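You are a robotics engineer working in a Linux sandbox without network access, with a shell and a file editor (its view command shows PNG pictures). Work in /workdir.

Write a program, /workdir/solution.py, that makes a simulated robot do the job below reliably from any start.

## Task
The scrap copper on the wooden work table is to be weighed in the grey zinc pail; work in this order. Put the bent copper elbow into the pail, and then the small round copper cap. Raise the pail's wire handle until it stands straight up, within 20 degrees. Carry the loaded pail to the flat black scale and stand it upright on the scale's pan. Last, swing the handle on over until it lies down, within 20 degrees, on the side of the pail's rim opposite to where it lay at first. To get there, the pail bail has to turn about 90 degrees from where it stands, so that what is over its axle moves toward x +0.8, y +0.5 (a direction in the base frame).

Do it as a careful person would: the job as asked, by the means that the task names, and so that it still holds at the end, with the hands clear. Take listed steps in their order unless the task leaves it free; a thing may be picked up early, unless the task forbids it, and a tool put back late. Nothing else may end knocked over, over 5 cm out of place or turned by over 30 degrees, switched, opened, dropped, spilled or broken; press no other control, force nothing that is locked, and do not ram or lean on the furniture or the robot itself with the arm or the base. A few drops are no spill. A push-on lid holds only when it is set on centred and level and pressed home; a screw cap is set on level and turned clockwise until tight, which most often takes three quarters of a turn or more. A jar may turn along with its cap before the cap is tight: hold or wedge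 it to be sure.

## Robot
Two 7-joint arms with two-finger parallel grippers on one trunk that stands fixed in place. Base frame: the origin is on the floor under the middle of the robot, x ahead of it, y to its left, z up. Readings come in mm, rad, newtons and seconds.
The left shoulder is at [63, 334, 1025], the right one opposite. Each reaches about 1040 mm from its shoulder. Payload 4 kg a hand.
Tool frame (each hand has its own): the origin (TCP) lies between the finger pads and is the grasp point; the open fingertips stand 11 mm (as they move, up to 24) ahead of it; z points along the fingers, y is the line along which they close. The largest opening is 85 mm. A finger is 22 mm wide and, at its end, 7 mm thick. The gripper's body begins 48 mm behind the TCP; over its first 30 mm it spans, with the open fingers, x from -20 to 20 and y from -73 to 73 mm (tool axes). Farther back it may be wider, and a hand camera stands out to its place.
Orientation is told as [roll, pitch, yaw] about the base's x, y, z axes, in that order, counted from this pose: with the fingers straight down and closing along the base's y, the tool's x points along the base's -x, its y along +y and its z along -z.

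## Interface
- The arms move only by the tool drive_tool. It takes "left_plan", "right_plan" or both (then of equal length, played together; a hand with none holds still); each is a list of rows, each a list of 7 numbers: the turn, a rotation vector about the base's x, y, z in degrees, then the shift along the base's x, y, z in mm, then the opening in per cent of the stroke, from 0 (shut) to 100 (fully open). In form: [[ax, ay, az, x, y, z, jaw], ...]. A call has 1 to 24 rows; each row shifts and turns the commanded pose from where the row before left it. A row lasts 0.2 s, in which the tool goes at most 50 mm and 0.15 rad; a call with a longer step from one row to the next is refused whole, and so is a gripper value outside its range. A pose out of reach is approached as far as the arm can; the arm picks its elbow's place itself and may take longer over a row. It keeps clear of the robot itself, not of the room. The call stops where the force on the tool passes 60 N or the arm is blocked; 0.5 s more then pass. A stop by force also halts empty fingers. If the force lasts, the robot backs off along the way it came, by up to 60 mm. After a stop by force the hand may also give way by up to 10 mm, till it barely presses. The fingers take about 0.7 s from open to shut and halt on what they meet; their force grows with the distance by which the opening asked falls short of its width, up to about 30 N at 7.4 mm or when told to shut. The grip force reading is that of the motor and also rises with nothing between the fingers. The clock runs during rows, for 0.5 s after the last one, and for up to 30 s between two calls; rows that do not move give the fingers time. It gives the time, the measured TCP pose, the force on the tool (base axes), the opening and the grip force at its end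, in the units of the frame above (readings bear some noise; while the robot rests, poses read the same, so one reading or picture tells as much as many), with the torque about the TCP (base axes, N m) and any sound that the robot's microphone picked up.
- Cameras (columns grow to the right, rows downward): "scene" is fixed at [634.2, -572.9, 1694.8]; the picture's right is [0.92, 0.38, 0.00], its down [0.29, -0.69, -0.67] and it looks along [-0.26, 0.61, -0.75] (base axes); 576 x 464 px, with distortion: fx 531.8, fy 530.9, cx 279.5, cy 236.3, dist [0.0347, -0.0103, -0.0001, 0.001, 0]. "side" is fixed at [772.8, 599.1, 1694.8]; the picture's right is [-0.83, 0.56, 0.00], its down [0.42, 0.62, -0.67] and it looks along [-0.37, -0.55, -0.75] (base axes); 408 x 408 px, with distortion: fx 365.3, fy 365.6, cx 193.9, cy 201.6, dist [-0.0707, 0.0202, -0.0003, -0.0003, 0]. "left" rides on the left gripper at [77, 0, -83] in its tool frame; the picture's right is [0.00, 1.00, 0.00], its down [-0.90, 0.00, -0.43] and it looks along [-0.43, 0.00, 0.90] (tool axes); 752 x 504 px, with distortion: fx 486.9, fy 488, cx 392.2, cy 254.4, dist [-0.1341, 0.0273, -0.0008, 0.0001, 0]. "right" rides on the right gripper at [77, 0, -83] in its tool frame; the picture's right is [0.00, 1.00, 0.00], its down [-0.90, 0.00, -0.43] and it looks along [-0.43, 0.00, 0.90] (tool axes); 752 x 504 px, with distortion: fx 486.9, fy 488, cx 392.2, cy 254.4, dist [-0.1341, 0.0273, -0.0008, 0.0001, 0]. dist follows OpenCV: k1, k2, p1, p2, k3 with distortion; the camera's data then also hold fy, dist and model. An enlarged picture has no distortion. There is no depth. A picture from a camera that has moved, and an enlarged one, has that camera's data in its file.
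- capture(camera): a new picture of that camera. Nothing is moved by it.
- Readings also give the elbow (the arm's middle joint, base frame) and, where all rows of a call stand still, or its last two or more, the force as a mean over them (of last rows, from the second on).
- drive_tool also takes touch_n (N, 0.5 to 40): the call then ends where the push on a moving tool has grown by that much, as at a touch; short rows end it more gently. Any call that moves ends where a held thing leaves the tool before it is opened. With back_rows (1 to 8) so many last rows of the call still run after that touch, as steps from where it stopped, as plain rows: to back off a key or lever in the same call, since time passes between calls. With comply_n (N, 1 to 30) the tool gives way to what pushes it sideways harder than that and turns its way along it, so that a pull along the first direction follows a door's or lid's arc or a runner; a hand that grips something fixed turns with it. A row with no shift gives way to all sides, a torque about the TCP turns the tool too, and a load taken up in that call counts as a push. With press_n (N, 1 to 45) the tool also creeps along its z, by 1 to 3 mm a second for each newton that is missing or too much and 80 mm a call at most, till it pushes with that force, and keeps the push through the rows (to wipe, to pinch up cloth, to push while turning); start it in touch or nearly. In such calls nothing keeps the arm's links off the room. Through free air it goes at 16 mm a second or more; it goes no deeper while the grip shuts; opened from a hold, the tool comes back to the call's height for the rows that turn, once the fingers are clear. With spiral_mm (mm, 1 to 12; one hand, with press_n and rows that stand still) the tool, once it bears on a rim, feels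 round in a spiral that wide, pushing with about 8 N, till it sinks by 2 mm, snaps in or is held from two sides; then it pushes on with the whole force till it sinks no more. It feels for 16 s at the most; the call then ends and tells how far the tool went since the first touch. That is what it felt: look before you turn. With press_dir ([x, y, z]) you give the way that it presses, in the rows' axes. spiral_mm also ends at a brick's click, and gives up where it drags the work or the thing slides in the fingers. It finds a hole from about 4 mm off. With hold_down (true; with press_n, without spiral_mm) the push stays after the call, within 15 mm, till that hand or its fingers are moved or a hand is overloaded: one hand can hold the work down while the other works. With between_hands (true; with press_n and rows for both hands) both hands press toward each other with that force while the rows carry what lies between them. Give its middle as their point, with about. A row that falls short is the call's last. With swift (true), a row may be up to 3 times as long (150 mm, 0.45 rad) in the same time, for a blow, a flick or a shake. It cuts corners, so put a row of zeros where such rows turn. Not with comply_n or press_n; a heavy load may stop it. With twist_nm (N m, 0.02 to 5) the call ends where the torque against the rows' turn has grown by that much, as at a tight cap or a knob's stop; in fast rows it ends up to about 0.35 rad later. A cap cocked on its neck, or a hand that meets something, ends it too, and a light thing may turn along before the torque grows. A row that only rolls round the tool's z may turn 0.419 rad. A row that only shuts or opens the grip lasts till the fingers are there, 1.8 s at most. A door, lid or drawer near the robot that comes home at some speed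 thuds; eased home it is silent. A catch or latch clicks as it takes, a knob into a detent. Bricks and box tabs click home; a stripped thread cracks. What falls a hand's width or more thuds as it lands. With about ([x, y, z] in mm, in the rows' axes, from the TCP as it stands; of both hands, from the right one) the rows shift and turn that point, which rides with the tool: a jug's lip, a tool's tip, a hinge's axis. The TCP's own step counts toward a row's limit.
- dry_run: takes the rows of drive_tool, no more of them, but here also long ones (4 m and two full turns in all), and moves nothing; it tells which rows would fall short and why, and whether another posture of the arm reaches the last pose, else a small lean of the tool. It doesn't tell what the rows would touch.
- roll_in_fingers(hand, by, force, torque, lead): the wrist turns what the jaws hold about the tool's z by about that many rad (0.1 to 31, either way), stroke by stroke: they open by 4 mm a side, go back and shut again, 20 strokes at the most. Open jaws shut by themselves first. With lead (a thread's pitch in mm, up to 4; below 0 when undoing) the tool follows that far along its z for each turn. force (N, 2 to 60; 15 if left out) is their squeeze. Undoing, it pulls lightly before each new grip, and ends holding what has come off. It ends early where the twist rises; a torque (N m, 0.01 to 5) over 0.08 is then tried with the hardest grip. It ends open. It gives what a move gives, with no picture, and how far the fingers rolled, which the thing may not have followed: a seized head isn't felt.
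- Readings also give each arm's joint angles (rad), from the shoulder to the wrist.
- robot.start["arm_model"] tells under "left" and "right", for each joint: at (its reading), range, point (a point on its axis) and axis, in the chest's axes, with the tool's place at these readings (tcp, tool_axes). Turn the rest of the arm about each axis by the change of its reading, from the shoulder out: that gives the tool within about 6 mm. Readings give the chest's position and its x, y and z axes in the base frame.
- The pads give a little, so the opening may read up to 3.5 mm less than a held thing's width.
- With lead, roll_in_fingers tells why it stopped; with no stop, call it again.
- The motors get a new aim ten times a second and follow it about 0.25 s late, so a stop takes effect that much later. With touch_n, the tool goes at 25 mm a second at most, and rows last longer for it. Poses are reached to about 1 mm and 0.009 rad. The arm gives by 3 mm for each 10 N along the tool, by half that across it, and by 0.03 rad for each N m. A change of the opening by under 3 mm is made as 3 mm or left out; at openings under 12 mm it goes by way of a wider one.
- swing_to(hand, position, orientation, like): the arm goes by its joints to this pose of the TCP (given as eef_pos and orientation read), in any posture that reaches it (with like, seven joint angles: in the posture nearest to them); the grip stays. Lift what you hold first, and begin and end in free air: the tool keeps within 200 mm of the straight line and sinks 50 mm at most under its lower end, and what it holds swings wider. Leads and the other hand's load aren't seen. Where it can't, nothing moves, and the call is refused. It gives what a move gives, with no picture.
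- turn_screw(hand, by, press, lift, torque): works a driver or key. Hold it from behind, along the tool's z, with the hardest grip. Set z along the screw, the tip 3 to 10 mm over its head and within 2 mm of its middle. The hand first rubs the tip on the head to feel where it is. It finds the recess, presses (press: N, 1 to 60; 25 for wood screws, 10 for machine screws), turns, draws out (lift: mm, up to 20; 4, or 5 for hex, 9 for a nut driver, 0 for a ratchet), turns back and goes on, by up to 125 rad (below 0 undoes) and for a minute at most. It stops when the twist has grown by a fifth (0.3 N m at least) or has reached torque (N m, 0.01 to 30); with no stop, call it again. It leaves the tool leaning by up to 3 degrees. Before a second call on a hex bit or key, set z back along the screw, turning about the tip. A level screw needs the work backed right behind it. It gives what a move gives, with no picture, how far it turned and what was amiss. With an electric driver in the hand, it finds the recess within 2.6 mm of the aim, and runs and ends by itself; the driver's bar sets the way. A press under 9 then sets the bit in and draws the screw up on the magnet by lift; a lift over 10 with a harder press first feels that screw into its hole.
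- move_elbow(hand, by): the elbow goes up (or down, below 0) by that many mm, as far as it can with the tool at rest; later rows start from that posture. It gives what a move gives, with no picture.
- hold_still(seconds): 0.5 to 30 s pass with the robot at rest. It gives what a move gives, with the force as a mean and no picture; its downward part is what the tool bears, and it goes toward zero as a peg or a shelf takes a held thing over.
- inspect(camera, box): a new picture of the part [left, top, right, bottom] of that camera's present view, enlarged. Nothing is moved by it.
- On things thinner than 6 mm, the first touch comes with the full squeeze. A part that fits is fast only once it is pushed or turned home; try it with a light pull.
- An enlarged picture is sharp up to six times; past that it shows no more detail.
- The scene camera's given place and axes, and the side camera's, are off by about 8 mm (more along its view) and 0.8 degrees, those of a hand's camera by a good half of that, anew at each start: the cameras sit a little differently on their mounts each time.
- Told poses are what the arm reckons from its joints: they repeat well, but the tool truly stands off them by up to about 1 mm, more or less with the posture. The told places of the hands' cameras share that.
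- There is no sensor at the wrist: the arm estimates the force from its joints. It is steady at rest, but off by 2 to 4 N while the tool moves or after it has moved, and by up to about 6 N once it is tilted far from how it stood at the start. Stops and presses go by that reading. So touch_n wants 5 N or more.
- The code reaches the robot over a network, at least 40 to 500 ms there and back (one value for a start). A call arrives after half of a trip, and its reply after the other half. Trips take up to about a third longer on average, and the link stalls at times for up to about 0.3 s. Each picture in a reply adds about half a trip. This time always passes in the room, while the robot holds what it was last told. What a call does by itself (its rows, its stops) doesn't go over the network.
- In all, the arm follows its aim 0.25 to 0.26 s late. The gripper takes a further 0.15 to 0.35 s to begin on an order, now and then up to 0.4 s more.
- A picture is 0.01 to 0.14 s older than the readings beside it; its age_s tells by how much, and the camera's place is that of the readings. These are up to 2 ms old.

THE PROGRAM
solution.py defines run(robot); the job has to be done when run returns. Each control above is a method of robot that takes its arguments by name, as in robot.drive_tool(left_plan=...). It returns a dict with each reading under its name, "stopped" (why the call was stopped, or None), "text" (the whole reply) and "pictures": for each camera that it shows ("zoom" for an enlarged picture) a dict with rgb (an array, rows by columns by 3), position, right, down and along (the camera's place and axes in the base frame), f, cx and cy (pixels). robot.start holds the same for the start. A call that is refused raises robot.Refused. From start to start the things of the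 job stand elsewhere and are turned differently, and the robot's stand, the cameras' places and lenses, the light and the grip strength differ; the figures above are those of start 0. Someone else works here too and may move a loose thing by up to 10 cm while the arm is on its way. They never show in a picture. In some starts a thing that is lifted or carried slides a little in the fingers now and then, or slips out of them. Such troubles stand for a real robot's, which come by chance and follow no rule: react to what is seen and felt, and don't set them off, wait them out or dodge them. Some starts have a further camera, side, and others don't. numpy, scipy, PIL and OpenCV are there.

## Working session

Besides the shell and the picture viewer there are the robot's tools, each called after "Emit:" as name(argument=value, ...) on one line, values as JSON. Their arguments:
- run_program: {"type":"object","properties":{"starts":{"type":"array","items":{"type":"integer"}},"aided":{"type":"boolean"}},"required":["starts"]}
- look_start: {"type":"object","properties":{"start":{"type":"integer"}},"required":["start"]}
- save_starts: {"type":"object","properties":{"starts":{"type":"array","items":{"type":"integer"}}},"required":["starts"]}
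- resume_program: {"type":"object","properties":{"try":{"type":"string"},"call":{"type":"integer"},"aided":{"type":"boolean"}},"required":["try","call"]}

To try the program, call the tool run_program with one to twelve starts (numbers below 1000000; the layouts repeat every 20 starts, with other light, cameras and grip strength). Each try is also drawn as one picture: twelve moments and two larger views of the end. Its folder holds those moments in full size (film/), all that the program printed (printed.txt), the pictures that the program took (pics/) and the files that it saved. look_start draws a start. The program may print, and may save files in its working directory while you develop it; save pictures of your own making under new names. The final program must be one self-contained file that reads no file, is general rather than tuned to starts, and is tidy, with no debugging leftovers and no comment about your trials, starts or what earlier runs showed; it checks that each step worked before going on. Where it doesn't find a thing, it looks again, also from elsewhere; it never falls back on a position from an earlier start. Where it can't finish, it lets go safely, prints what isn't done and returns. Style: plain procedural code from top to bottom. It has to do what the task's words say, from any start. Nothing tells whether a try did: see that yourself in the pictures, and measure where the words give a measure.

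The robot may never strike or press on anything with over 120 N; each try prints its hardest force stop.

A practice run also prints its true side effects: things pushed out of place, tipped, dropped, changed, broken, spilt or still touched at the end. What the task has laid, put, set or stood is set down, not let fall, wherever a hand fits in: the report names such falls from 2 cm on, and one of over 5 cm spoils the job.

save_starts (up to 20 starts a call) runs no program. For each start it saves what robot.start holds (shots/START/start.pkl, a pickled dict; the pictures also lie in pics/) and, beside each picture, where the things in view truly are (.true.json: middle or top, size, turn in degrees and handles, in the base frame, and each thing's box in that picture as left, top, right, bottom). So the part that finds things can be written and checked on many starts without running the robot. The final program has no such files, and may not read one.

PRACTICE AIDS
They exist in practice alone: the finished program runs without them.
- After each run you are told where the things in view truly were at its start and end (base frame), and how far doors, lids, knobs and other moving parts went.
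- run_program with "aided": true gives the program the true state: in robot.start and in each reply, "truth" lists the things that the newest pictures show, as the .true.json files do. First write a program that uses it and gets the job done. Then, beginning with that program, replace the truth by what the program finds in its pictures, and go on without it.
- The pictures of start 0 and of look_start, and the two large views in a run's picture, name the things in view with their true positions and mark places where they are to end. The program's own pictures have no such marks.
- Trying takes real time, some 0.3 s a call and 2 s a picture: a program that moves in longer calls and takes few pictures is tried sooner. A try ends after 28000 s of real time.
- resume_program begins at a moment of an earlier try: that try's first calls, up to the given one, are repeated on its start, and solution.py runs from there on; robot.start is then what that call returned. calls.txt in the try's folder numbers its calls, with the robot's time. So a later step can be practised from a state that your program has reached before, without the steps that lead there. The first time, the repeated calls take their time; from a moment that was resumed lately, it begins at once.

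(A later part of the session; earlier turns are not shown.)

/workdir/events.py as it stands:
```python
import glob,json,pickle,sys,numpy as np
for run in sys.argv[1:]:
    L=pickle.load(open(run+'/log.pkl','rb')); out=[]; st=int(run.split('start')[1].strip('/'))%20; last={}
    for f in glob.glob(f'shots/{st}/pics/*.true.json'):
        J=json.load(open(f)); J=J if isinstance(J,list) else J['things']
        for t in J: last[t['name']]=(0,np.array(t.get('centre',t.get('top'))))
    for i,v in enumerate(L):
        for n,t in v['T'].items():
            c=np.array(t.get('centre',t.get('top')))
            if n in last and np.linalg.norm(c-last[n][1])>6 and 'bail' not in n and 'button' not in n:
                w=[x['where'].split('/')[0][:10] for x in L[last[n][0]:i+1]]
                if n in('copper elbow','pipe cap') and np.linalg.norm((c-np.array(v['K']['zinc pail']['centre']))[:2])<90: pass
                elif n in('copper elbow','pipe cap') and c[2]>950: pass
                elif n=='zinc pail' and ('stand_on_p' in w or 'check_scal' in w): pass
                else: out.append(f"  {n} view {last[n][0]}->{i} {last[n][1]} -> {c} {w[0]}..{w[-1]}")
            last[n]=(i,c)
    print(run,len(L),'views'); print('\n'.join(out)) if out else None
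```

```bash
cd /workdir && wc -l parts/*.py && cat dev.sh && cat ex10.py && python events.py runs/023* 2>&1 | tail -30
```

```text
  109 parts/10_core.py
   94 parts/20_camera.py
  100 parts/30_shapes.py
   93 parts/40_travel.py
  297 parts/50_find.py
   67 parts/55_search.py
  103 parts/60_bail.py
  161 parts/70_copper.py
   72 parts/80_carry.py
   67 parts/90_run.py
 1163 total
#!/bin/sh
cat parts/*.py ex10.py > solution.py

# ---- logging only
import pickle, inspect as _inspect
LOG = []; KNOWN = {}
def _where(n=5):
    return '/'.join(f.function for f in _inspect.stack()[2:2+n] if f.function not in ('run', '_run', 'run0', '<module>', '<lambda>'))
def look(robot, hand):
    r = robot.capture(camera=hand); picture = r["pictures"][hand]
    v = dict(view_of(picture, state["mount"][hand], pose_of(hand)), opening=state["readings"][hand + "_grip_width"])
    w = dict(v)
    w['T'] = {t['name']: t for t in r.get('truth', [])}; KNOWN.update(w['T']); w['K'] = dict(KNOWN); w['hand'] = hand
    w['where'] = _where(4); w['t'] = state['readings']['time']
    w['F'] = state['readings'][hand + '_ft_force']; w['dbg'] = state['dbg'] = []
    w['state'] = {k: state[k] for k in ('pail', 'scale', 'load', 'table') if k in state}
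    LOG.append(w); return v
run0 = run
def run(robot):
    KNOWN.update({t['name']: t for t in robot.start.get('truth', [])})
    try: run0(robot)
    finally: pickle.dump(LOG, open('log.pkl', 'wb'))
    print(len(LOG), 'views')
_move = move
def move(robot, hand, poses, **k):
    ok = _move(robot, hand, poses, **k)
    if not ok and not (k.get('touch_n') and np.linalg.norm(pose_of(hand)[0] - poses[-1][0]) < 8):
        print('move failed in', _where(2), hand, np.round(pose_of(hand)[0]), np.round(poses[-1][0]), state['readings']['stopped'], state['readings']['time'], [l for l in state['readings']['text'].split('\n') if 'reach' in l], state['readings'][hand+'_joint angles'])
    return ok
runs/023_start30 27 views
runs/023_start31 27 views
runs/023_start32 27 views
runs/023_start33 27 views
runs/023_start34 27 views
runs/023_start35 27 views
runs/023_start36 32 views
  copper elbow view 6->7 [600. 471. 869.] -> [545. 222. 869.] pick_up..watch
runs/023_start37 27 views
runs/023_start38 27 views
runs/023_start39 27 views
```

```bash
cd /workdir && cat parts/10_core.py parts/20_camera.py parts/30_shapes.py parts/40_travel.py
```

```text
from contextlib import suppress
from itertools import product

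import cv2
import numpy as np
from scipy.ndimage import map_coordinates
from scipy.optimize import least_squares
from scipy.spatial.transform import Rotation

UP = np.array([0.0, 0.0, 1.0])
HANDS = ("left", "right")
TOOL_AT_ZERO = np.diag([-1.0, 1.0, -1.0])
STROKE = 85.0
WRIST_BACK = 309.5
CAMERA_AT = np.array([77.0, 0.0, -82.6])
CAMERA_AXES = np.array([[0.0, 1.0, 0.0], [-0.9026, 0.0, -0.4304], [-0.4304, 0.0, 0.9026]]).T

state = {"readings": {}, "opening": {}, "mount": {}, "shoulder": {}, "load": {}}


class Trouble(Exception):
    """The job cannot be carried on."""


def unit(v):
    return np.asarray(v, float) / np.linalg.norm(v)


def level(azimuth):
    """The horizontal unit vector with this azimuth in degrees."""
    return np.array([np.cos(np.radians(azimuth)), np.sin(np.radians(azimuth)), 0.0])


def azimuth_of(v):
    return float(np.degrees(np.arctan2(v[1], v[0])))


def wrap(angle):
    return (angle + 180.0) % 360.0 - 180.0


def tool_axes(azimuth, tilt, roll=0.0):
    """Fingers leaning from straight down toward the azimuth; with no roll the camera is on top."""
    z = level(azimuth) * np.sin(np.radians(tilt)) - UP * np.cos(np.radians(tilt))
    x = level(azimuth) * np.cos(np.radians(tilt)) + UP * np.sin(np.radians(tilt))
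    return np.column_stack([x, np.cross(z, x), z]) @ Rotation.from_euler("z", roll, degrees=True).as_matrix()


def note(reply):
    state["readings"].update(reply)
    return reply


def pose_of(hand):
    readings = state["readings"]
    axes = Rotation.from_euler("xyz", readings[hand + "_orientation"]).as_matrix() @ TOOL_AT_ZERO
    return np.array(readings[hand + "_eef_pos"], float), axes


def wrist_of(pose):
    return pose[0] - WRIST_BACK * pose[1][:, 2]


def other(hand):
    return HANDS[1 - HANDS.index(hand)]


def bearing(hand, point):
    """Azimuth from the hand's shoulder to the point."""
    return azimuth_of(point - state["shoulder"][hand])


def difference(start, end):
    """The turn (a rotation vector) and the shift that lead from one pose to another."""
    return Rotation.from_matrix(end[1] @ start[1].T).as_rotvec(), end[0] - start[0]


def row_between(hand, start, end):
    spin, shift = difference(start, end)
    return [*np.degrees(spin).tolist(), *shift.tolist(), float(min(100.0 * state["opening"][hand] / STROKE, 100.0))]


def move(robot, hand, poses, step=40.0, turn=0.13, **options):
    """Drives through the poses with the opening as it is asked; tells whether the last one was reached with no stop."""
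    path = [pose_of(hand)]
    for pose in poses:
        (place, axes), (spin, shift) = path[-1], difference(path[-1], pose)
        count = max(1, np.ceil(np.linalg.norm(shift) / step), np.ceil(np.linalg.norm(spin) / turn))
        path += [(place + share * shift, Rotation.from_rotvec(share * spin).as_matrix() @ axes)
                 for share in np.arange(1, count + 1) / count]
    for part in np.array_split(np.arange(1, len(path)), np.ceil((len(path) - 1) / 24)):
        rows = [row_between(hand, path[k - 1], path[k]) for k in part]
        stopped = note(robot.drive_tool(**{hand + "_plan": rows}, **options))["stopped"]
        spin, shift = difference(pose_of(hand), path[part[-1]])
        if stopped or np.linalg.norm(shift) > 8.0 or np.linalg.norm(spin) > 0.06:
            return False
    return True


def can_follow(robot, hand, poses):
    rows = [row_between(hand, start, end) for start, end in zip([pose_of(hand)] + poses, poses)]
    return "fall short" not in robot.dry_run(**{hand + "_plan": rows})["text"]


def set_opening(robot, hand, opening):
    """Moves the fingers alone and gives the opening that they come to."""
    state["opening"][hand] = opening
    rows = [[0.0] * 6 + [float(min(100.0 * opening / STROKE, 100.0))]]
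    return note(robot.drive_tool(**{hand + "_plan": rows}))[hand + "_grip_width"]


def view_of(picture, mount, tool):
    """A hand camera's picture with the camera's place worked out from the tool's pose and the mount's error."""
    return dict(picture, tool=tool, eye=tool[0] + tool[1] @ (CAMERA_AT + mount[:3]),
                axes=tool[1] @ Rotation.from_rotvec(mount[3:]).as_matrix() @ CAMERA_AXES)


def look(robot, hand):
    picture = robot.capture(camera=hand)["pictures"][hand]
    return dict(view_of(picture, state["mount"][hand], pose_of(hand)), opening=state["readings"][hand + "_grip_width"])


def project(view, points):
    """Pixels of base-frame points; those far outside the lens's field go far off the picture."""
    local = (points - view["eye"]) @ view["axes"]
    depth = np.maximum(local[..., 2], 1.0)
    x, y = local[..., 0] / depth, local[..., 1] / depth
    k1, k2, p1, p2, k3 = view["dist"]
    r2 = np.minimum(x * x + y * y, 1.5)
    gain = 1 + r2 * (k1 + r2 * (k2 + r2 * k3))
    xc, yc = np.clip(x, -1.3, 1.3), np.clip(y, -1.3, 1.3)
    u = x * gain + 2 * p1 * xc * yc + p2 * (r2 + 2 * xc * xc)
    v = y * gain + p1 * (r2 + 2 * yc * yc) + 2 * p2 * xc * yc
    return np.stack([view["f"] * u + view["cx"], view["fy"] * v + view["cy"]], -1)


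def sample(image, pixels):
    return map_coordinates(image, [pixels[..., 1], pixels[..., 0]], order=1, mode="nearest")


def grey_of(view):
    return cv2.GaussianBlur(view["rgb"].astype(np.float32).mean(2), (0, 0), 0.9)


def across(view, points, tangents, outward):
    """Pixels of points on edges, and the edges' normals in the picture on the side of outward."""
    pixels = project(view, points)
    along = project(view, points + 0.1 * tangents) - pixels
    normals = np.stack([-along[:, 1], along[:, 0]], 1) / (np.linalg.norm(along, axis=1)[:, None] + 1e-12)
    side = np.sum(normals * (project(view, points + 0.1 * outward) - pixels), 1)
    return pixels, normals * np.where(side < 0, -1.0, 1.0)[:, None]


def peaks(response, offsets):
    """Place and height of the highest point of each row, between the samples."""
    rows = np.arange(len(response))
    best = np.clip(response.argmax(1), 1, len(offsets) - 2)
    before, top, after = response[rows, best - 1], response[rows, best], response[rows, best + 1]
    between = np.clip(0.5 * (before - after) / np.minimum(before - 2 * top + after, -1e-9), -1, 1)
    return offsets[best] + between * (offsets[1] - offsets[0]), top


def pad_edges():
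    """Edges of the open finger pads in the tool frame: point, tangent, brighter side, whether that side is sure."""
    edges = []
    for s in (-1, 1):
        edges += [([11, s * 44.03, z], [0, 0, 1], [0, s, 0], 1) for z in np.linspace(-23, 3, 10)]
        edges += [([11, s * 49.09, z], [0, 0, 1], [0, -s, 0], 1) for z in np.linspace(-23, -4, 10)]
        edges += [([11, s * y, -26.65], [0, 1, 0], [0, 0, 1], 1) for y in np.linspace(45.2, 48.2, 4)]
        edges += [([9.3, s * y, 9.76], [0, 1, 0], [0, 0, -1], 0) for y in np.linspace(43.6, 48.4, 6)]
        edges += [([x, s * 42.6, 11], [1, 0, 0], [0, 0, 1], 0) for x in np.linspace(-4, 4, 6)]
        edges += [([-11.07, s * 42.6, z], [0, 0, 1], [-1, 0, 0], 0) for z in np.linspace(-20, 3, 10)]
    return [np.array(column, float) for column in zip(*edges)]


def find_mount(pictures):
    """Error of a hand camera's mount (shift, rotation vector) from pictures of its open fingers, and the share of edges that fit."""
    tool = (np.zeros(3), np.eye(3))
    points, tangents, brighter, sure = pad_edges()
    greys = [grey_of(picture) for picture in pictures]
    told = view_of(pictures[0], np.zeros(6), tool)
    span, depth = np.arange(-11.0, 11.1), np.arange(-18.0, 18.1, 1.5)
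    shifts = np.stack(np.meshgrid(span, span, depth), -1).reshape(-1, 3) @ CAMERA_AXES.T
    sides = [project(told, (points + s * brighter)[::2] - shifts[:, None]) for s in (0.9, -0.9)]
    score = 0
    for grey in greys:
        contrast = sample(np.log(grey + 10), sides[0]) - sample(np.log(grey + 10), sides[1])
        score = score + np.clip(np.where(sure[::2], contrast, np.abs(contrast)), -0.3, 0.3).mean(1)
    mount = np.r_[shifts[score.argmax()], 0, 0, 0]
    for reach in (5, 3, 2):
        pixels, normals = across(view_of(pictures[0], mount, tool), points, tangents, brighter)
        offsets = np.arange(-reach, reach + 0.01, 0.25)
        line = pixels[:, None] + offsets[:, None] * normals[:, None]
        steps = [sample(g, line + 0.7 * normals[:, None]) - sample(g, line - 0.7 * normals[:, None]) for g in greys]
        found, strength = peaks(np.mean([np.where(sure[:, None], s, np.abs(s)) for s in steps], 0), offsets)
        weight = np.clip(strength / 8, 0, 1) ** 2 * (pixels[:, 1] < len(greys[0]) - 4)

        def misses(guess):
            return np.sum((project(view_of(pictures[0], guess, tool), points) - pixels) * normals, 1) - found

        mount = least_squares(lambda m: np.r_[weight * misses(m) / 0.4, m[:3] / 4, m[3:] / 0.006], mount,
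                              loss="cauchy", x_scale=[1, 1, 1, 0.01, 0.01, 0.01]).x
    return mount, float(np.mean((np.abs(misses(mount)) < 0.7) & (strength > 2)))


PAIL_HEIGHT = 140.0
PAIL_RADII = (67.0, 88.0)
PAIL_FLOOR = 3.5
RIM_RADIUS, RIM_HEIGHT = 92.5, 138.5
AXLE_HEIGHT = 126.0
BAIL_RADIUS, WIRE_RADIUS = 97.0, 2.2
BAIL_CORNERS = np.arange(-90.0, 90.1, 22.5)
SCALE_HEIGHT = 18.0


def tip_ahead(opening):
    """How far the fingertips stand ahead of the TCP."""
    return 24.0 - 13.0 * (max(opening - 10.0, 0.0) / 75.0) ** 2


def hand_boxes(opening):
    """The hand as rounded boxes in the tool frame: lower corners, upper corners, rounding. The fingers come first."""
    half, tip, link = opening / 2, tip_ahead(opening), 61.0 + 0.15 * opening
    sides = [(11, half, half + 7, tip - 38, tip),
             (8, half + 7, half + 13, tip - 38, tip - 6),
             (15, half, half + 30, tip - 58, tip - 40),
             (15, half, (half + 30 + link) / 2, tip - 72, tip - 56),
             (15, 0, link, tip - 104, tip - 72)]
    boxes = [[-x, min(s * a, s * b), z0, x, max(s * a, s * b), z1, 0] for x, a, b, z0, z1 in sides for s in (-1, 1)]
    boxes += [[-20, -40, -100, 20, 40, -48, 0], [-54, -17, -122, -30, 17, -84, 0],
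              [64, -14, -110, 87, 14, -85, 0], [37, -14, -124, 97, 14, -100, 0], [37, -46, -165, 80, 46, -135, 0],
              [0, 0, -150, 0, 0, -122, 39], [0, 0, -330, 0, 0, -180, 48]]
    boxes = np.array(boxes, float)
    return boxes[:, :3], boxes[:, 3:6], boxes[:, 6]


def clearance(pose, opening, points, skip=0):
    """Least distance from the points to the hand, leaving out its first boxes."""
    low, high, rounding = (part[skip:] for part in hand_boxes(opening))
    local = ((points - pose[0]) @ pose[1])[:, None]
    beyond = np.maximum(low - local, local - high)
    return float(np.min(np.linalg.norm(np.maximum(beyond, 0), axis=2) + np.minimum(beyond.max(2), 0) - rounding, initial=100.0))


def extent(pose, opening, direction):
    """How far the hand reaches along a direction of the base frame."""
    low, high, rounding = hand_boxes(opening)
    local = direction @ pose[1]
    return float(pose[0] @ direction + np.max(np.maximum(low * local, high * local).sum(1) + rounding))


def strain(hand, pose):
    """How near a pose lies to the limits of the arm with its elbow up: 0 is easy, 1 is at a limit."""
    upper, fore = 421.0, 314.0
    to_wrist = wrist_of(pose) - state["shoulder"][hand]
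    to_other_arm = np.linalg.norm((wrist_of(pose) - state["shoulder"][other(hand)])[:2] - [60.0, 0.0])
    distance = np.linalg.norm(to_wrist)
    line = to_wrist / distance
    lift = unit(UP - line * line[2])
    near = np.clip((upper ** 2 + distance ** 2 - fore ** 2) / (2 * distance), -upper, upper)
    forearm = unit(to_wrist - near * line - np.sqrt(upper ** 2 - near ** 2) * lift)
    bend = np.degrees(np.arccos(np.clip(forearm @ pose[1][:, 2], -1, 1)))
    return max(0.0, (distance - 620) / 105, (350 - distance) / 90, (bend - 85) / 27, (abs(roll_of(hand, pose)) - 100) / 55,
               (210 - to_other_arm) / 70)


def ring(radius, height, count):
    angles = np.linspace(0, 2 * np.pi, count, endpoint=False)
    return np.stack([radius * np.cos(angles), radius * np.sin(angles), np.full(count, height)], 1)


def pail_at(foot, up, side, angle):
    """A pail: the middle of its bottom, its axes (x toward the side from which the bail's angle counts), and that angle."""
    x = unit(level(side) - up * (level(side) @ up))
    return {"foot": foot, "axes": np.column_stack([x, np.cross(up, x), up]), "side": side, "angle": angle}


def from_other_side(pail):
    return pail_at(pail["foot"], pail["axes"][:, 2], wrap(pail["side"] + 180.0), 180.0 - pail["angle"])


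def on_pail(pail, points):
    return pail["foot"] + points @ pail["axes"].T


def wall_radius(height):
    return np.interp(height, (0, PAIL_HEIGHT), PAIL_RADII)


def wall_points(pail, lowest=0.0):
    return on_pail(pail, np.vstack([ring(wall_radius(height), height, 60) for height in np.arange(PAIL_HEIGHT, lowest - 1, -14.0)]))


def wire_points(pail, angle, along):
    """Points and tangents of the bail, turned up by angle, at places along it (degrees from its middle)."""
    out = np.array([np.cos(np.radians(angle)), 0.0, np.sin(np.radians(angle))])

    def at(places):
        a, b = (np.interp(places, BAIL_CORNERS, f(np.radians(BAIL_CORNERS))) for f in (np.cos, np.sin))
        return on_pail(pail, UP * AXLE_HEIGHT + BAIL_RADIUS * (np.multiply.outer(a, out) + np.multiply.outer(b, [0, 1, 0])))

    tangents = at(along + 2.0) - at(along - 2.0)
    return at(along), tangents / np.linalg.norm(tangents, axis=-1, keepdims=True)


USUAL_TABLE_HEIGHT = 860.0
OVER_RIM, OVER_BAIL = 195.0, 265.0
LONGEST_REACH, NEAREST_WRIST = 715.0, 270.0
PLAIN_POSTURE = [0.0, 0.15, 0.0, 0.9, 0.0, 1.5, 0.0]


def upright_frame(hand, place, z):
    """Tool axes with this z and no roll of the wrist: the camera lies on the outer side, in the plane of the arm."""
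    x = unit(np.cross(z, level(bearing(hand, place - WRIST_BACK * z) + 90.0)))
    return np.column_stack([x, np.cross(z, x), z])


def roll_of(hand, pose):
    return azimuth_of(pose[1][:, 0] @ upright_frame(hand, pose[0], pose[1][:, 2]))


def blend(hand, start, end):
    """Poses from one to the other along which the wrist rolls the way that stays inside its range."""
    rolls = roll_of(hand, start), roll_of(hand, end)
    count = int(abs(rolls[1] - rolls[0]) // 60) + 1
    poses = []
    for share in np.arange(1, count) / count:
        place = start[0] + share * (end[0] - start[0])
        z = unit(start[1][:, 2] + share * (end[1][:, 2] - start[1][:, 2]))
        spin = Rotation.from_euler("z", np.interp(share, (0, 1), rolls), degrees=True).as_matrix()
        poses.append((place, upright_frame(hand, place, z) @ spin))
    return poses + [end]


def shifted(pose, shift):
    return pose[0] + shift, pose[1]


def raised(hand, pose, height):
    """The pose drawn up till the whole hand is that high over the table, and back as far as the arms leave room or reach asks."""
    rise = max(state["table"] + height + extent(pose, STROKE, -UP), 0.0)
    back = pose[1][:, 2] * [-1, -1, 0] * rise / (1.0 - pose[1][2, 2])
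    pose = shifted(pose, UP * rise + back * np.clip((wrist_of(pose)[0] - NEAREST_WRIST) / max(-back[0], 1.0), 0, 1))
    to_wrist = wrist_of(pose) - state["shoulder"][hand]
    too_far = np.linalg.norm(to_wrist[:2]) - np.sqrt(max(LONGEST_REACH ** 2 - to_wrist[2] ** 2, 0.0))
    return shifted(pose, -level(azimuth_of(to_wrist)) * max(too_far, 0.0))


def way_over(hand, end, height=OVER_BAIL):
    """Poses that lead up, across at that height over the table or above it, and down to the end."""
    start = raised(hand, pose_of(hand), height)
    return [start] + [raised(hand, pose, height) for pose in blend(hand, start, raised(hand, end, height))] + [end]


def camera_pose(hand, eye, target):
    """The pose in which the hand's camera stands at eye and has the target a little above the middle of its picture."""
    axes = upright_frame(hand, eye, unit(target - eye)) @ Rotation.from_euler("y", 22.0, degrees=True).as_matrix()
    return eye - axes @ CAMERA_AT, axes


def rest_pose(hand):
    """High and out of the other arm's way, with the camera on the hand's half of the table."""
    shoulder = state["shoulder"][hand]
    outward = np.sign(shoulder[1])
    return camera_pose(hand, shoulder + [490.0, 65.0 * outward, 450.0], shoulder + [590.0, -95.0 * outward, -165.0])


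def rest(robot, hands=HANDS):
    """Takes the hands to their rest poses, with the arms in the plain posture and empty fingers open."""
    for hand in hands:
        place, axes = rest_pose(hand)
        if np.linalg.norm(pose_of(hand)[0] - place) > 10.0:
            there = move(robot, hand, way_over(hand, (place, axes)))
            if not there or np.abs(np.subtract(state["readings"][hand + "_joint angles"], PLAIN_POSTURE)).max() > 0.9:
                orientation = Rotation.from_matrix(axes @ TOOL_AT_ZERO).as_euler("xyz")
                with suppress(robot.Refused):
                    note(robot.swing_to(hand=hand, position=place.tolist(), orientation=orientation.tolist(), like=PLAIN_POSTURE))
        if state["opening"][hand] < STROKE and not holding(hand):
            set_opening(robot, hand, STROKE)


def go(robot, hand, end, height=OVER_BAIL):
    """Takes the hand to a pose, once the other one is out of the way; tells whether it got there."""
    rest(robot, [other(hand)])
    return move(robot, hand, way_over(hand, end, height))


def watch(robot, target, height, aside=0.0):
    """A view of the target by the nearer hand, with the camera that high above it and that far to one side."""
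    hand = min(HANDS, key=lambda hand: np.linalg.norm(target - state["shoulder"][hand]) + 60.0 * (hand == "left"))
    toward, distance = bearing(hand, target), np.linalg.norm((target - state["shoulder"][hand])[:2])
    out = 50.0 if distance < 520.0 else -60.0 - max(distance - 700.0, 0.0)
    if not holding(hand):
        state["opening"][hand] = STROKE
    go(robot, hand, camera_pose(hand, target + UP * height + level(toward) * out + level(toward + 90.0) * aside, target))
    return look(robot, hand)
```

```bash
cd /workdir && cat parts/50_find.py parts/55_search.py
```

```text
PIECES = ("elbow", "cap")
WORK_AREA = np.array([[330.0, -520.0], [950.0, 660.0]])


def area_round(point, half):
    return point[:2] + np.array([[-half], [half]])


def free_part(view):
    """Mask of the picture that the hand itself does not cover."""
    if "free" not in view:
        view["free"] = np.zeros(view["rgb"].shape[:2], np.uint8)
        view["free"][4:-4, 4:-4] = 1
        low, high, _ = hand_boxes(view["opening"])
        for box in zip(low[:8] - 1.5, high[:8] + 1.5):
            corners = view["tool"][0] + np.array(list(product(*zip(*box)))) @ view["tool"][1].T
            cv2.fillConvexPoly(view["free"], cv2.convexHull(project(view, corners).astype(np.int32)), 0)
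    return view["free"]


def shows(view, pixels):
    return map_coordinates(free_part(view), [pixels[..., 1], pixels[..., 0]], order=0) > 0


def log_colours(view):
    if "log" not in view:
        view["log"] = np.log(cv2.GaussianBlur(view["rgb"].astype(np.float32), (0, 0), 0.8) + 8.0)
    return view["log"]


def from_above(view, image, height, step, area=WORK_AREA):
    """The image laid onto a level plane, with rows along x and columns along y; which of it shows; and its points."""
    x, y = np.meshgrid(*(np.arange(low, high, step) for low, high in area.T), indexing="ij")
    points = np.stack([x, y, np.full_like(x, height)], -1)
    pixels = project(view, points).astype(np.float32)
    return cv2.remap(image, pixels, None, cv2.INTER_LINEAR), cv2.remap(free_part(view), pixels, None, cv2.INTER_NEAREST), points


def best_outline(views, images, height, outlines, area=WORK_AREA):
    """Where on a level plane one of the outlines (points, their brighter sides) fits best: score, place and which one."""
    step, slopes, shown = 2.0, 0.0, 0.0
    for view, image in zip(views, images):
        flat, valid, points = from_above(view, image, height, step, area)
        valid = cv2.erode(valid, np.ones((5, 5), np.uint8)).astype(np.float32)
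        slope = np.array(np.gradient(cv2.GaussianBlur(flat, (0, 0), 0.9)))
        slopes, shown = slopes + valid * slope / (np.linalg.norm(slope, axis=0) + 0.03), shown + valid
    best = (-np.inf, None, None)
    for which, (edge, brighter) in enumerate(outlines):
        half = int(np.abs(edge[:, :2]).max() / step) + 2
        kernels = np.zeros((3, 2 * half + 1, 2 * half + 1), np.float32)
        for kernel, values in zip(kernels, (brighter[:, 0], brighter[:, 1], 1.0)):
            np.add.at(kernel, tuple(np.round(edge[:, :2] / step).astype(int).T + half), values)
        sums = [cv2.filter2D(layer, -1, kernel, borderType=cv2.BORDER_CONSTANT) for layer, kernel in zip((*slopes, shown), kernels)]
        scores = (sums[0] + sums[1]) / (0.6 * np.maximum(sums[2], 0.4 * len(views) * len(edge)) + 0.4 * len(views) * len(edge))
        if scores.max() > best[0]:
            best = (float(scores.max()), points[np.unravel_index(scores.argmax(), scores.shape)], which)
    return best


def fit_edges(views, images, edges_of, guess, spread, reaches):
    """Changes a model's numbers till its edges (points, tangents, brighter sides) lie on those of the pictures.

    Gives the numbers, and for each edge point in each view whether it shows and whether it fits.
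    """
    numbers = guess
    for reach in reaches:
        offsets, marks = np.arange(-reach, reach + 0.01, 0.25), []
        for view, image in zip(views, images):
            pixels, normals = across(view, *edges_of(numbers, view))
            line = pixels[:, None] + offsets[:, None] * normals[:, None]
            rise = sample(image, line + 0.8 * normals[:, None]) - sample(image, line - 0.8 * normals[:, None])
            found, strength = peaks(np.tanh(rise / 0.25) * (1.0 - 0.3 * (offsets / reach) ** 2), offsets)
            marks.append((pixels + found[:, None] * normals, normals, strength, shows(view, pixels)))
        places, normals, strength, shown = (np.array(column) for column in zip(*marks))
        weight = shown * np.clip(strength / 0.3, 0, 1)

        def misses(trial):
            return np.sum((np.array([project(view, edges_of(trial, view)[0]) for view in views]) - places) * normals, -1)

        def residuals(trial):
            scaled = (weight * misses(trial)).ravel() / (0.3 + 0.15 * reach)
            return np.r_[np.sign(scaled) * np.sqrt(np.log1p(scaled ** 2)), (trial - guess) / spread]

        numbers = least_squares(residuals, numbers, x_scale=spread, max_nfev=12).x
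    return numbers, shown, shown & (np.abs(misses(numbers)) < 1.5) & (strength > 0.15)


RIM_TUBE = 2.0


def rim_edges(numbers, view):
    """The rim's outer edge as the view shows it, for the rim's middle and the slant of the pail's axis."""
    axes = pail_at(numbers[:3], unit([numbers[3], numbers[4], 1.0]), 0.0, 0.0)["axes"]
    outward = ring(1.0, 0.0, 120) @ axes.T
    points, tangents = numbers[:3] + (RIM_RADIUS - RIM_TUBE) * outward, np.cross(axes[:, 2], outward)
    aside = np.cross(tangents, view["eye"] - points)
    aside /= np.linalg.norm(aside, axis=1)[:, None]
    return points + RIM_TUBE * aside, tangents, -aside


def find_pail(views, heights, area=WORK_AREA, may_lean=False, least=0.6):
    """The pail with its foot near one of the heights, if at least that share of its rim shows. Zinc is bluer than what is round it."""
    images = [np.ascontiguousarray(log_colours(view)[..., 2]) for view in views]
    circle = [(ring(RIM_RADIUS, 0.0, 240), ring(-1.0, 0.0, 240))]
    middle = max((best_outline(views, images, height + RIM_HEIGHT, circle, area) for height in heights), key=lambda best: best[0])[1]
    spread = np.array([10.0, 10.0, 10.0 if len(heights) > 1 else 0.01, 1e-5, 1e-5])
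    numbers, shown, fits = fit_edges(views, images, rim_edges, np.r_[middle, 0.0, 0.0], spread, (8, 5, 3, 2))
    if may_lean and fits.sum() < 0.8 * shown.sum():
        leaning = fit_edges(views, images, rim_edges, numbers, np.array([15.0, 15.0, 15.0, 0.2, 0.2]), (20, 14, 10, 7, 5, 3, 2))
        if np.linalg.norm(leaning[0][3:]) > 0.07 and leaning[2].sum() > 1.15 * fits.sum():
            numbers, shown, fits = leaning
    state.setdefault("dbg", []).append(("pail", shown.mean(), fits.sum() / max(shown.sum(), 1), fits.mean()))
    if fits.sum() < 0.5 * shown.sum() or fits.mean() < least:
        return None
    up = unit([numbers[3], numbers[4], 1.0])
    return pail_at(numbers[:3] - RIM_HEIGHT * up, up, 0.0, 0.0)


def edge_field(view, blur):
    """For each pixel the direction across its edge as a vector of twice the angle, of length 1 on any clear edge."""
    down, right = np.gradient(log_colours(view), axis=(0, 1))
    field = np.stack([(right ** 2 - down ** 2).mean(2), 2 * (right * down).mean(2)])
    return [cv2.GaussianBlur(part, (0, 0), blur) for part in field / (np.linalg.norm(field, axis=0) + 0.03 ** 2)]


def bail_scores(views, pails, blur):
    """For each of the pails, which differ in their bails alone, how much of the wire that should show does so.

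    Beside the rim, where other edges abound, the weaker of the wire's borders counts, unless the rim hides the inner one.
    """
    along = np.arange(-88.5, 89.0, 3.0)
    wires = np.array([wire_points(pail, pail["angle"], along) for pail in pails])
    points, tangents = wires[:, 0].reshape(-1, 3), wires[:, 1].reshape(-1, 3)
    up, rim = pails[0]["axes"][:, 2], on_pail(pails[0], UP * RIM_HEIGHT)
    above, scores = (points - rim) @ up > 10.0, 0.0
    for view in views:
        field, answers, clear = edge_field(view, blur), [], []
        aside = np.cross(tangents, view["eye"] - points)
        aside *= np.copysign(WIRE_RADIUS / np.linalg.norm(aside, axis=1), np.sum(aside * (points - rim), 1))[:, None]
        for border, margin in ((points + aside, 1.0), (points - aside, 0.0)):
            pixels, normals = across(view, border, tangents, aside)
            doubled = normals[:, 0] ** 2 - normals[:, 1] ** 2, 2 * normals.prod(1)
            answers.append(sum(sample(part, pixels) * expected for part, expected in zip(field, doubled)))
            sight, depth = view["eye"] - border, (rim - border) @ up
            past_rim = np.linalg.norm(border + sight * (depth / (sight @ up))[:, None] - rim, axis=1) - RIM_RADIUS
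            clear.append(shows(view, pixels) * np.maximum(np.clip(past_rim - margin, 0, 1), above))
        both = np.where(above, np.mean(answers, 0), np.min(answers, 0))
        answer = answers[0] + clear[1] * (both - answers[0])
        scores = scores + (2.0 * clear[0] * (answer - 0.33)).reshape(len(pails), -1).sum(1)
    return scores


def find_bail(views, pail):
    """The pail with the side and angle of its bail, which lies or else stands about upright; None if that does not show."""
    def best_of(sides, angles, blur):
        pails = [pail_at(pail["foot"], pail["axes"][:, 2], side, angle) for side, angle in product(sides, angles)]
        return max(zip(bail_scores(views, pails, blur), pails), key=lambda pair: pair[0])

    lying = best_of(np.arange(-180.0, 180.0, 0.5), [0.0], 0.5)
    rough, steps = best_of(np.arange(0.0, 180.0, 3.0), np.arange(60.0, 121.0, 2.0), 2.5)[1], np.arange(-3.0, 3.1, 0.5)
    standing = best_of(rough["side"] + steps, rough["angle"] + steps, 0.5)
    score, best = max(lying, standing, key=lambda pair: pair[0])
    state.setdefault("dbg", []).append(("bail", lying[0], standing[0]))
    return best if score > 5.0 else None


SCALE_BODY = (-128.0, 92.0, 85.0)
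SCALE_DISPLAY = (-115.7, -91.0, 30.3)


def box_edges(back, front, half_width, corner, spacing):
    """Points on the sides of a rectangle, short of its corners, and the outward directions there."""
    xs, ys = np.arange(back + corner, front - corner, spacing), np.arange(corner - half_width, half_width - corner, spacing)
    rows = [(x, s * half_width, 0, 0, s, 0) for x in xs for s in (-1, 1)]
    rows += [(x, y, 0, s, 0, 0) for y in ys for x, s in ((back, -1), (front, 1))]
    return np.array(rows).reshape(-1, 2, 3).swapaxes(0, 1)


def find_scale(view, before=None):
    """The middle of the scale's pan and the scale's axes, from its dark outline and its light display; or None.

    Given the scale as it was before, it only looks near that.
    """
    body, display = box_edges(*SCALE_BODY, 14.0, 5.0), box_edges(*SCALE_DISPLAY, 2.0, 1.5)
    points, brighter = np.vstack([body[0], display[0]]), np.vstack([body[1], -display[1]])
    on_body = np.arange(len(points)) < len(body[0])
    image, top = np.ascontiguousarray(log_colours(view)[..., 1]), state["table"] + SCALE_HEIGHT

    def axes_of(yaw):
        return np.column_stack([level(yaw), level(yaw + 90.0), UP])

    def edges_of(numbers, view):
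        places, normals = np.r_[numbers[:2], top] + points @ axes_of(numbers[2]).T, brighter @ axes_of(numbers[2]).T
        facing = on_body & (np.sum((view["eye"] - places) * normals, 1) > 0)
        return places - np.outer(facing, UP) * (SCALE_HEIGHT - 3.0), np.cross(UP, normals), normals

    yaws = azimuth_of(before["axes"][:, 0]) + np.arange(-48.0, 49.0, 4.0) if before else np.arange(-180.0, 180.0, 4.0)
    outlines = [(points @ axes_of(yaw).T, brighter @ axes_of(yaw).T) for yaw in yaws]
    _, pan, which = best_outline([view], [image], top, outlines, area_round(before["pan"], 240.0) if before else WORK_AREA)
    numbers, _, fits = fit_edges([view], [image], edges_of, np.r_[pan[:2], yaws[which]], np.array([10.0, 10.0, 4.0]), (6, 4, 2))
    places, _, normals = (part[~on_body] for part in edges_of(numbers, view))
    contrast = np.median(sample(image, project(view, places + 2.5 * normals)) - sample(image, project(view, places - 3.0 * normals)))
    state.setdefault("dbg", []).append(("scale", fits[0, on_body].mean(), fits[0, ~on_body].mean(), contrast))
    if fits[0, on_body].mean() < 0.3 or fits[0, ~on_body].mean() < 0.5 or contrast < 0.55:
        return None
    return {"pan": np.r_[numbers[:2], top], "axes": axes_of(numbers[2])}


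def tints(view, height, area):
    """Redness and yellowness on a level plane, 1 mm a pixel, less those of the wood; which of it shows; and its points."""
    colours = log_colours(view)
    tint = colours[..., :2] - colours[..., 1:]
    woody = (tint[..., 0] > 0.12) & (tint[..., 1] > 0.22)
    flat, valid, points = from_above(view, tint - np.median(tint[woody], axis=0) if woody.any() else tint, height, 1.0, area)
    return flat, valid > 0, points


def disc(size):
    return cv2.getStructuringElement(cv2.MORPH_ELLIPSE, (size, size))


def copper_pieces(view, support, area=WORK_AREA, redder=0.11, longest=66.0):
    """The coppery patches of fitting size that lie on a level plane, each named by its size."""
    tint, valid, points = tints(view, support + 12.0, area)
    mask = ((tint[..., 0] > redder) & (tint[..., 1] > redder - 0.16) & valid).astype(np.uint8)
    mask = cv2.morphologyEx(cv2.morphologyEx(mask, cv2.MORPH_CLOSE, disc(9)), cv2.MORPH_OPEN, disc(5))
    foreign = valid & ((np.abs(tint[..., 0]) > 0.11) | (tint[..., 1] < -0.2))
    pieces = []
    for contour in cv2.findContours(mask, cv2.RETR_EXTERNAL, cv2.CHAIN_APPROX_NONE)[0]:
        centre, sides, angle = cv2.minAreaRect(contour)
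        short, long = sorted(sides)
        if short < 11.0 or long < 17.0 or long > longest:
            continue
        own = cv2.fillConvexPoly(np.zeros_like(mask), cv2.convexHull(contour), 1)
        distance = cv2.distanceTransform(1 - own, cv2.DIST_L2, 3)
        if not valid[distance < 3].all():
            continue
        foot = np.r_[area[0] + centre[::-1], support]
        slant = np.linalg.norm((view["eye"] - foot)[:2]) / (view["eye"][2] - support)
        name = "elbow" if short > 27.5 or long - 15.0 * slant > 29.0 else "cap"
        closings = np.arange(0.0, 180.0, 15.0) if name == "cap" and long - short < 3.0 else (-angle, 90.0 - angle)
        outline = points[contour[::4, 0, 1], contour[::4, 0, 0]] - UP * 12.0
        band = valid & (distance > 3) & (distance < 25)
        near = foreign & (distance > 4) & (distance < 70)
        pieces.append({"name": name, "foot": foot, "outline": outline, "area": cv2.contourArea(contour), "length": long,
                       "widths": [(closing, np.ptp(outline @ level(closing)) + 1.0) for closing in closings],
                       "neighbours": points[::3, ::3][near[::3, ::3]] + UP * 3.0, "on_wood": 1.0 - foreign[band].mean()})
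    return pieces


def over_scale(point):
    x, y, _ = (point - state["scale"]["pan"]) @ state["scale"]["axes"]
    return SCALE_BODY[0] < x < SCALE_BODY[1] and abs(y) < SCALE_BODY[2]


def find_copper(view, name):
    """The piece of that name where it lies on the table or on the scale, or None."""
    pan = state["scale"]["pan"]
    pieces = [piece for piece in copper_pieces(view, state["table"]) if piece["on_wood"] > 0.45 and not over_scale(piece["foot"])]
    pieces += [piece for piece in copper_pieces(view, pan[2], area_round(pan, 190.0))
               if over_scale(piece["foot"]) and not in_pail_from(view, piece["foot"])]
    return max((piece for piece in pieces if piece["name"] == name), key=lambda piece: piece["on_wood"], default=None)


def in_pail_from(view, point):
    """Whether the view sees the pail's opening where the point would be."""
    rim = on_pail(state["pail"], UP * RIM_HEIGHT)
    sight = view["eye"] - point
    return np.linalg.norm(point + sight * (rim[2] - point[2]) / sight[2] - rim) < RIM_RADIUS


def find_load(view, pail):
    """The copper on the pail's floor, by name, with its places from the middle. Two pieces that touch show as one patch.

    The elbow goes in first, so a small patch with no elbow beside it is not taken for the cap.
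    """
    load = {}
    for piece in copper_pieces(view, pail["foot"][2] + PAIL_FLOOR, area_round(pail["foot"], 90.0), redder=0.0, longest=85.0):
        place = (piece["foot"] - pail["foot"]) * [1, 1, 0]
        if np.linalg.norm(place) < PAIL_RADII[0]:
            state.setdefault("dbg", []).append(("load " + piece["name"], piece["area"], np.linalg.norm(place), piece["length"]))
            merged = piece["area"] > 900.0 and piece["length"] > 46.0
            load.update({name: place for name in (PIECES if merged else [piece["name"]])})
    return load if "elbow" in load else {}


def find_free_spot(view):
    """A bare spot of the table that both arms reach with ease, or None."""
    tint, valid, points = tints(view, state["table"], WORK_AREA)
    tint = cv2.GaussianBlur(tint, (0, 0), 3.0)
    bare = valid & (np.abs(tint[..., 0]) < 0.11) & (tint[..., 1] > -0.08)
    room = np.minimum(cv2.distanceTransform(np.pad(bare, 1).astype(np.uint8), cv2.DIST_L2, 3)[1:-1, 1:-1], 65.0)
    farthest = np.max([np.linalg.norm((points - state["shoulder"][hand])[..., :2], axis=2) for hand in HANDS], 0)
    merit = np.where((farthest < 840.0) & (room > 35.0), room - farthest / 40.0, -np.inf)
    return {"foot": points[np.unravel_index(merit.argmax(), merit.shape)]} if np.isfinite(merit.max()) else None


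def search(robot, find, name, near=None, hands=HANDS):
    """Looks from more and more places, first over the spot where the thing should be, till find sees it in a view."""
    found = near is not None and find(watch(robot, near, 420.0))
    if found:
        return found
    rest(robot)
    for hand in hands:
        found = find(look(robot, hand))
        if found:
            return found
    for aside in (0.0, -130.0):
        for x, y in ((540, 420), (580, 180), (600, -40), (600, -280), (740, -160), (740, 60)):
            found = find(watch(robot, np.array([x, y, state["table"]]), 440.0, aside))
            if found:
                return found
    raise Trouble(f"the {name} was not found")


def search_pail(robot, heights, near):
    return search(robot, lambda view: find_pail([view], heights, may_lean=True), "pail", near, HANDS[::-1])


def study_pail(robot):
    """Finds the pail, its bail and its load anew from two sides. The bail's angle counts from the side where it lay first."""
    heights = state["table"] + (np.arange(-10.0, 31.0, 10.0) if "pail" in state else np.arange(-30.0, 31.0, 10.0))
    pail, near = state.get("pail"), None
    for attempt in range(5):
        pail = pail or search_pail(robot, heights, near)
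        near, rim = pail["foot"], on_pail(pail, UP * RIM_HEIGHT)
        views = [watch(robot, rim, 290.0 + 8.0 * attempt, side * (95.0 + 10.0 * attempt)) for side in (1, -1)]
        pail = find_pail(views, heights, area_round(rim, 280.0), may_lean=True)
        with_bail = pail and np.linalg.norm(pail["foot"] - near) < 45.0 and find_bail(views, pail)
        if with_bail:
            turned = "pail" in state and abs(wrap(with_bail["side"] - state["pail"]["side"])) > 90.0
            state["pail"] = from_other_side(with_bail) if turned else with_bail
            for view in views:
                state["load"].update(find_load(view, pail))
            return
    raise Trouble("the pail and its handle could not be made out")


def pail_shift(robot, hand):
    """How far the pail stands from where it was seen last, by the hand's camera as it is; None if it does not show."""
    foot = state["pail"]["foot"]
    seen = find_pail([look(robot, hand)], [foot[2]], area_round(foot, 250.0), least=0.3)
    return None if seen is None else (seen["foot"] - foot) * [1, 1, 0]


def pail_was_moved(robot, hand):
    """Whether the hand's camera fails to show the pail in its place. A flat view tells little along the line of sight."""
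    if state["pail"]["axes"][2, 2] < 0.999:
        return False
    shift = pail_shift(robot, hand)
    place, axes = pose_of(hand)
    sight = unit(on_pail(state["pail"], UP * RIM_HEIGHT) - place - axes @ CAMERA_AT)
    return shift is None or np.linalg.norm(shift) > 20.0 or np.linalg.norm(np.cross(shift, sight)) > 9.0


def check_scale(robot, hands=HANDS):
    """Looks where the scale stands now, with the first of the hands' cameras that shows it."""
    for hand in hands:
        seen = find_scale(look(robot, hand), state["scale"])
        if seen:
            state["scale"] = seen
            return
```

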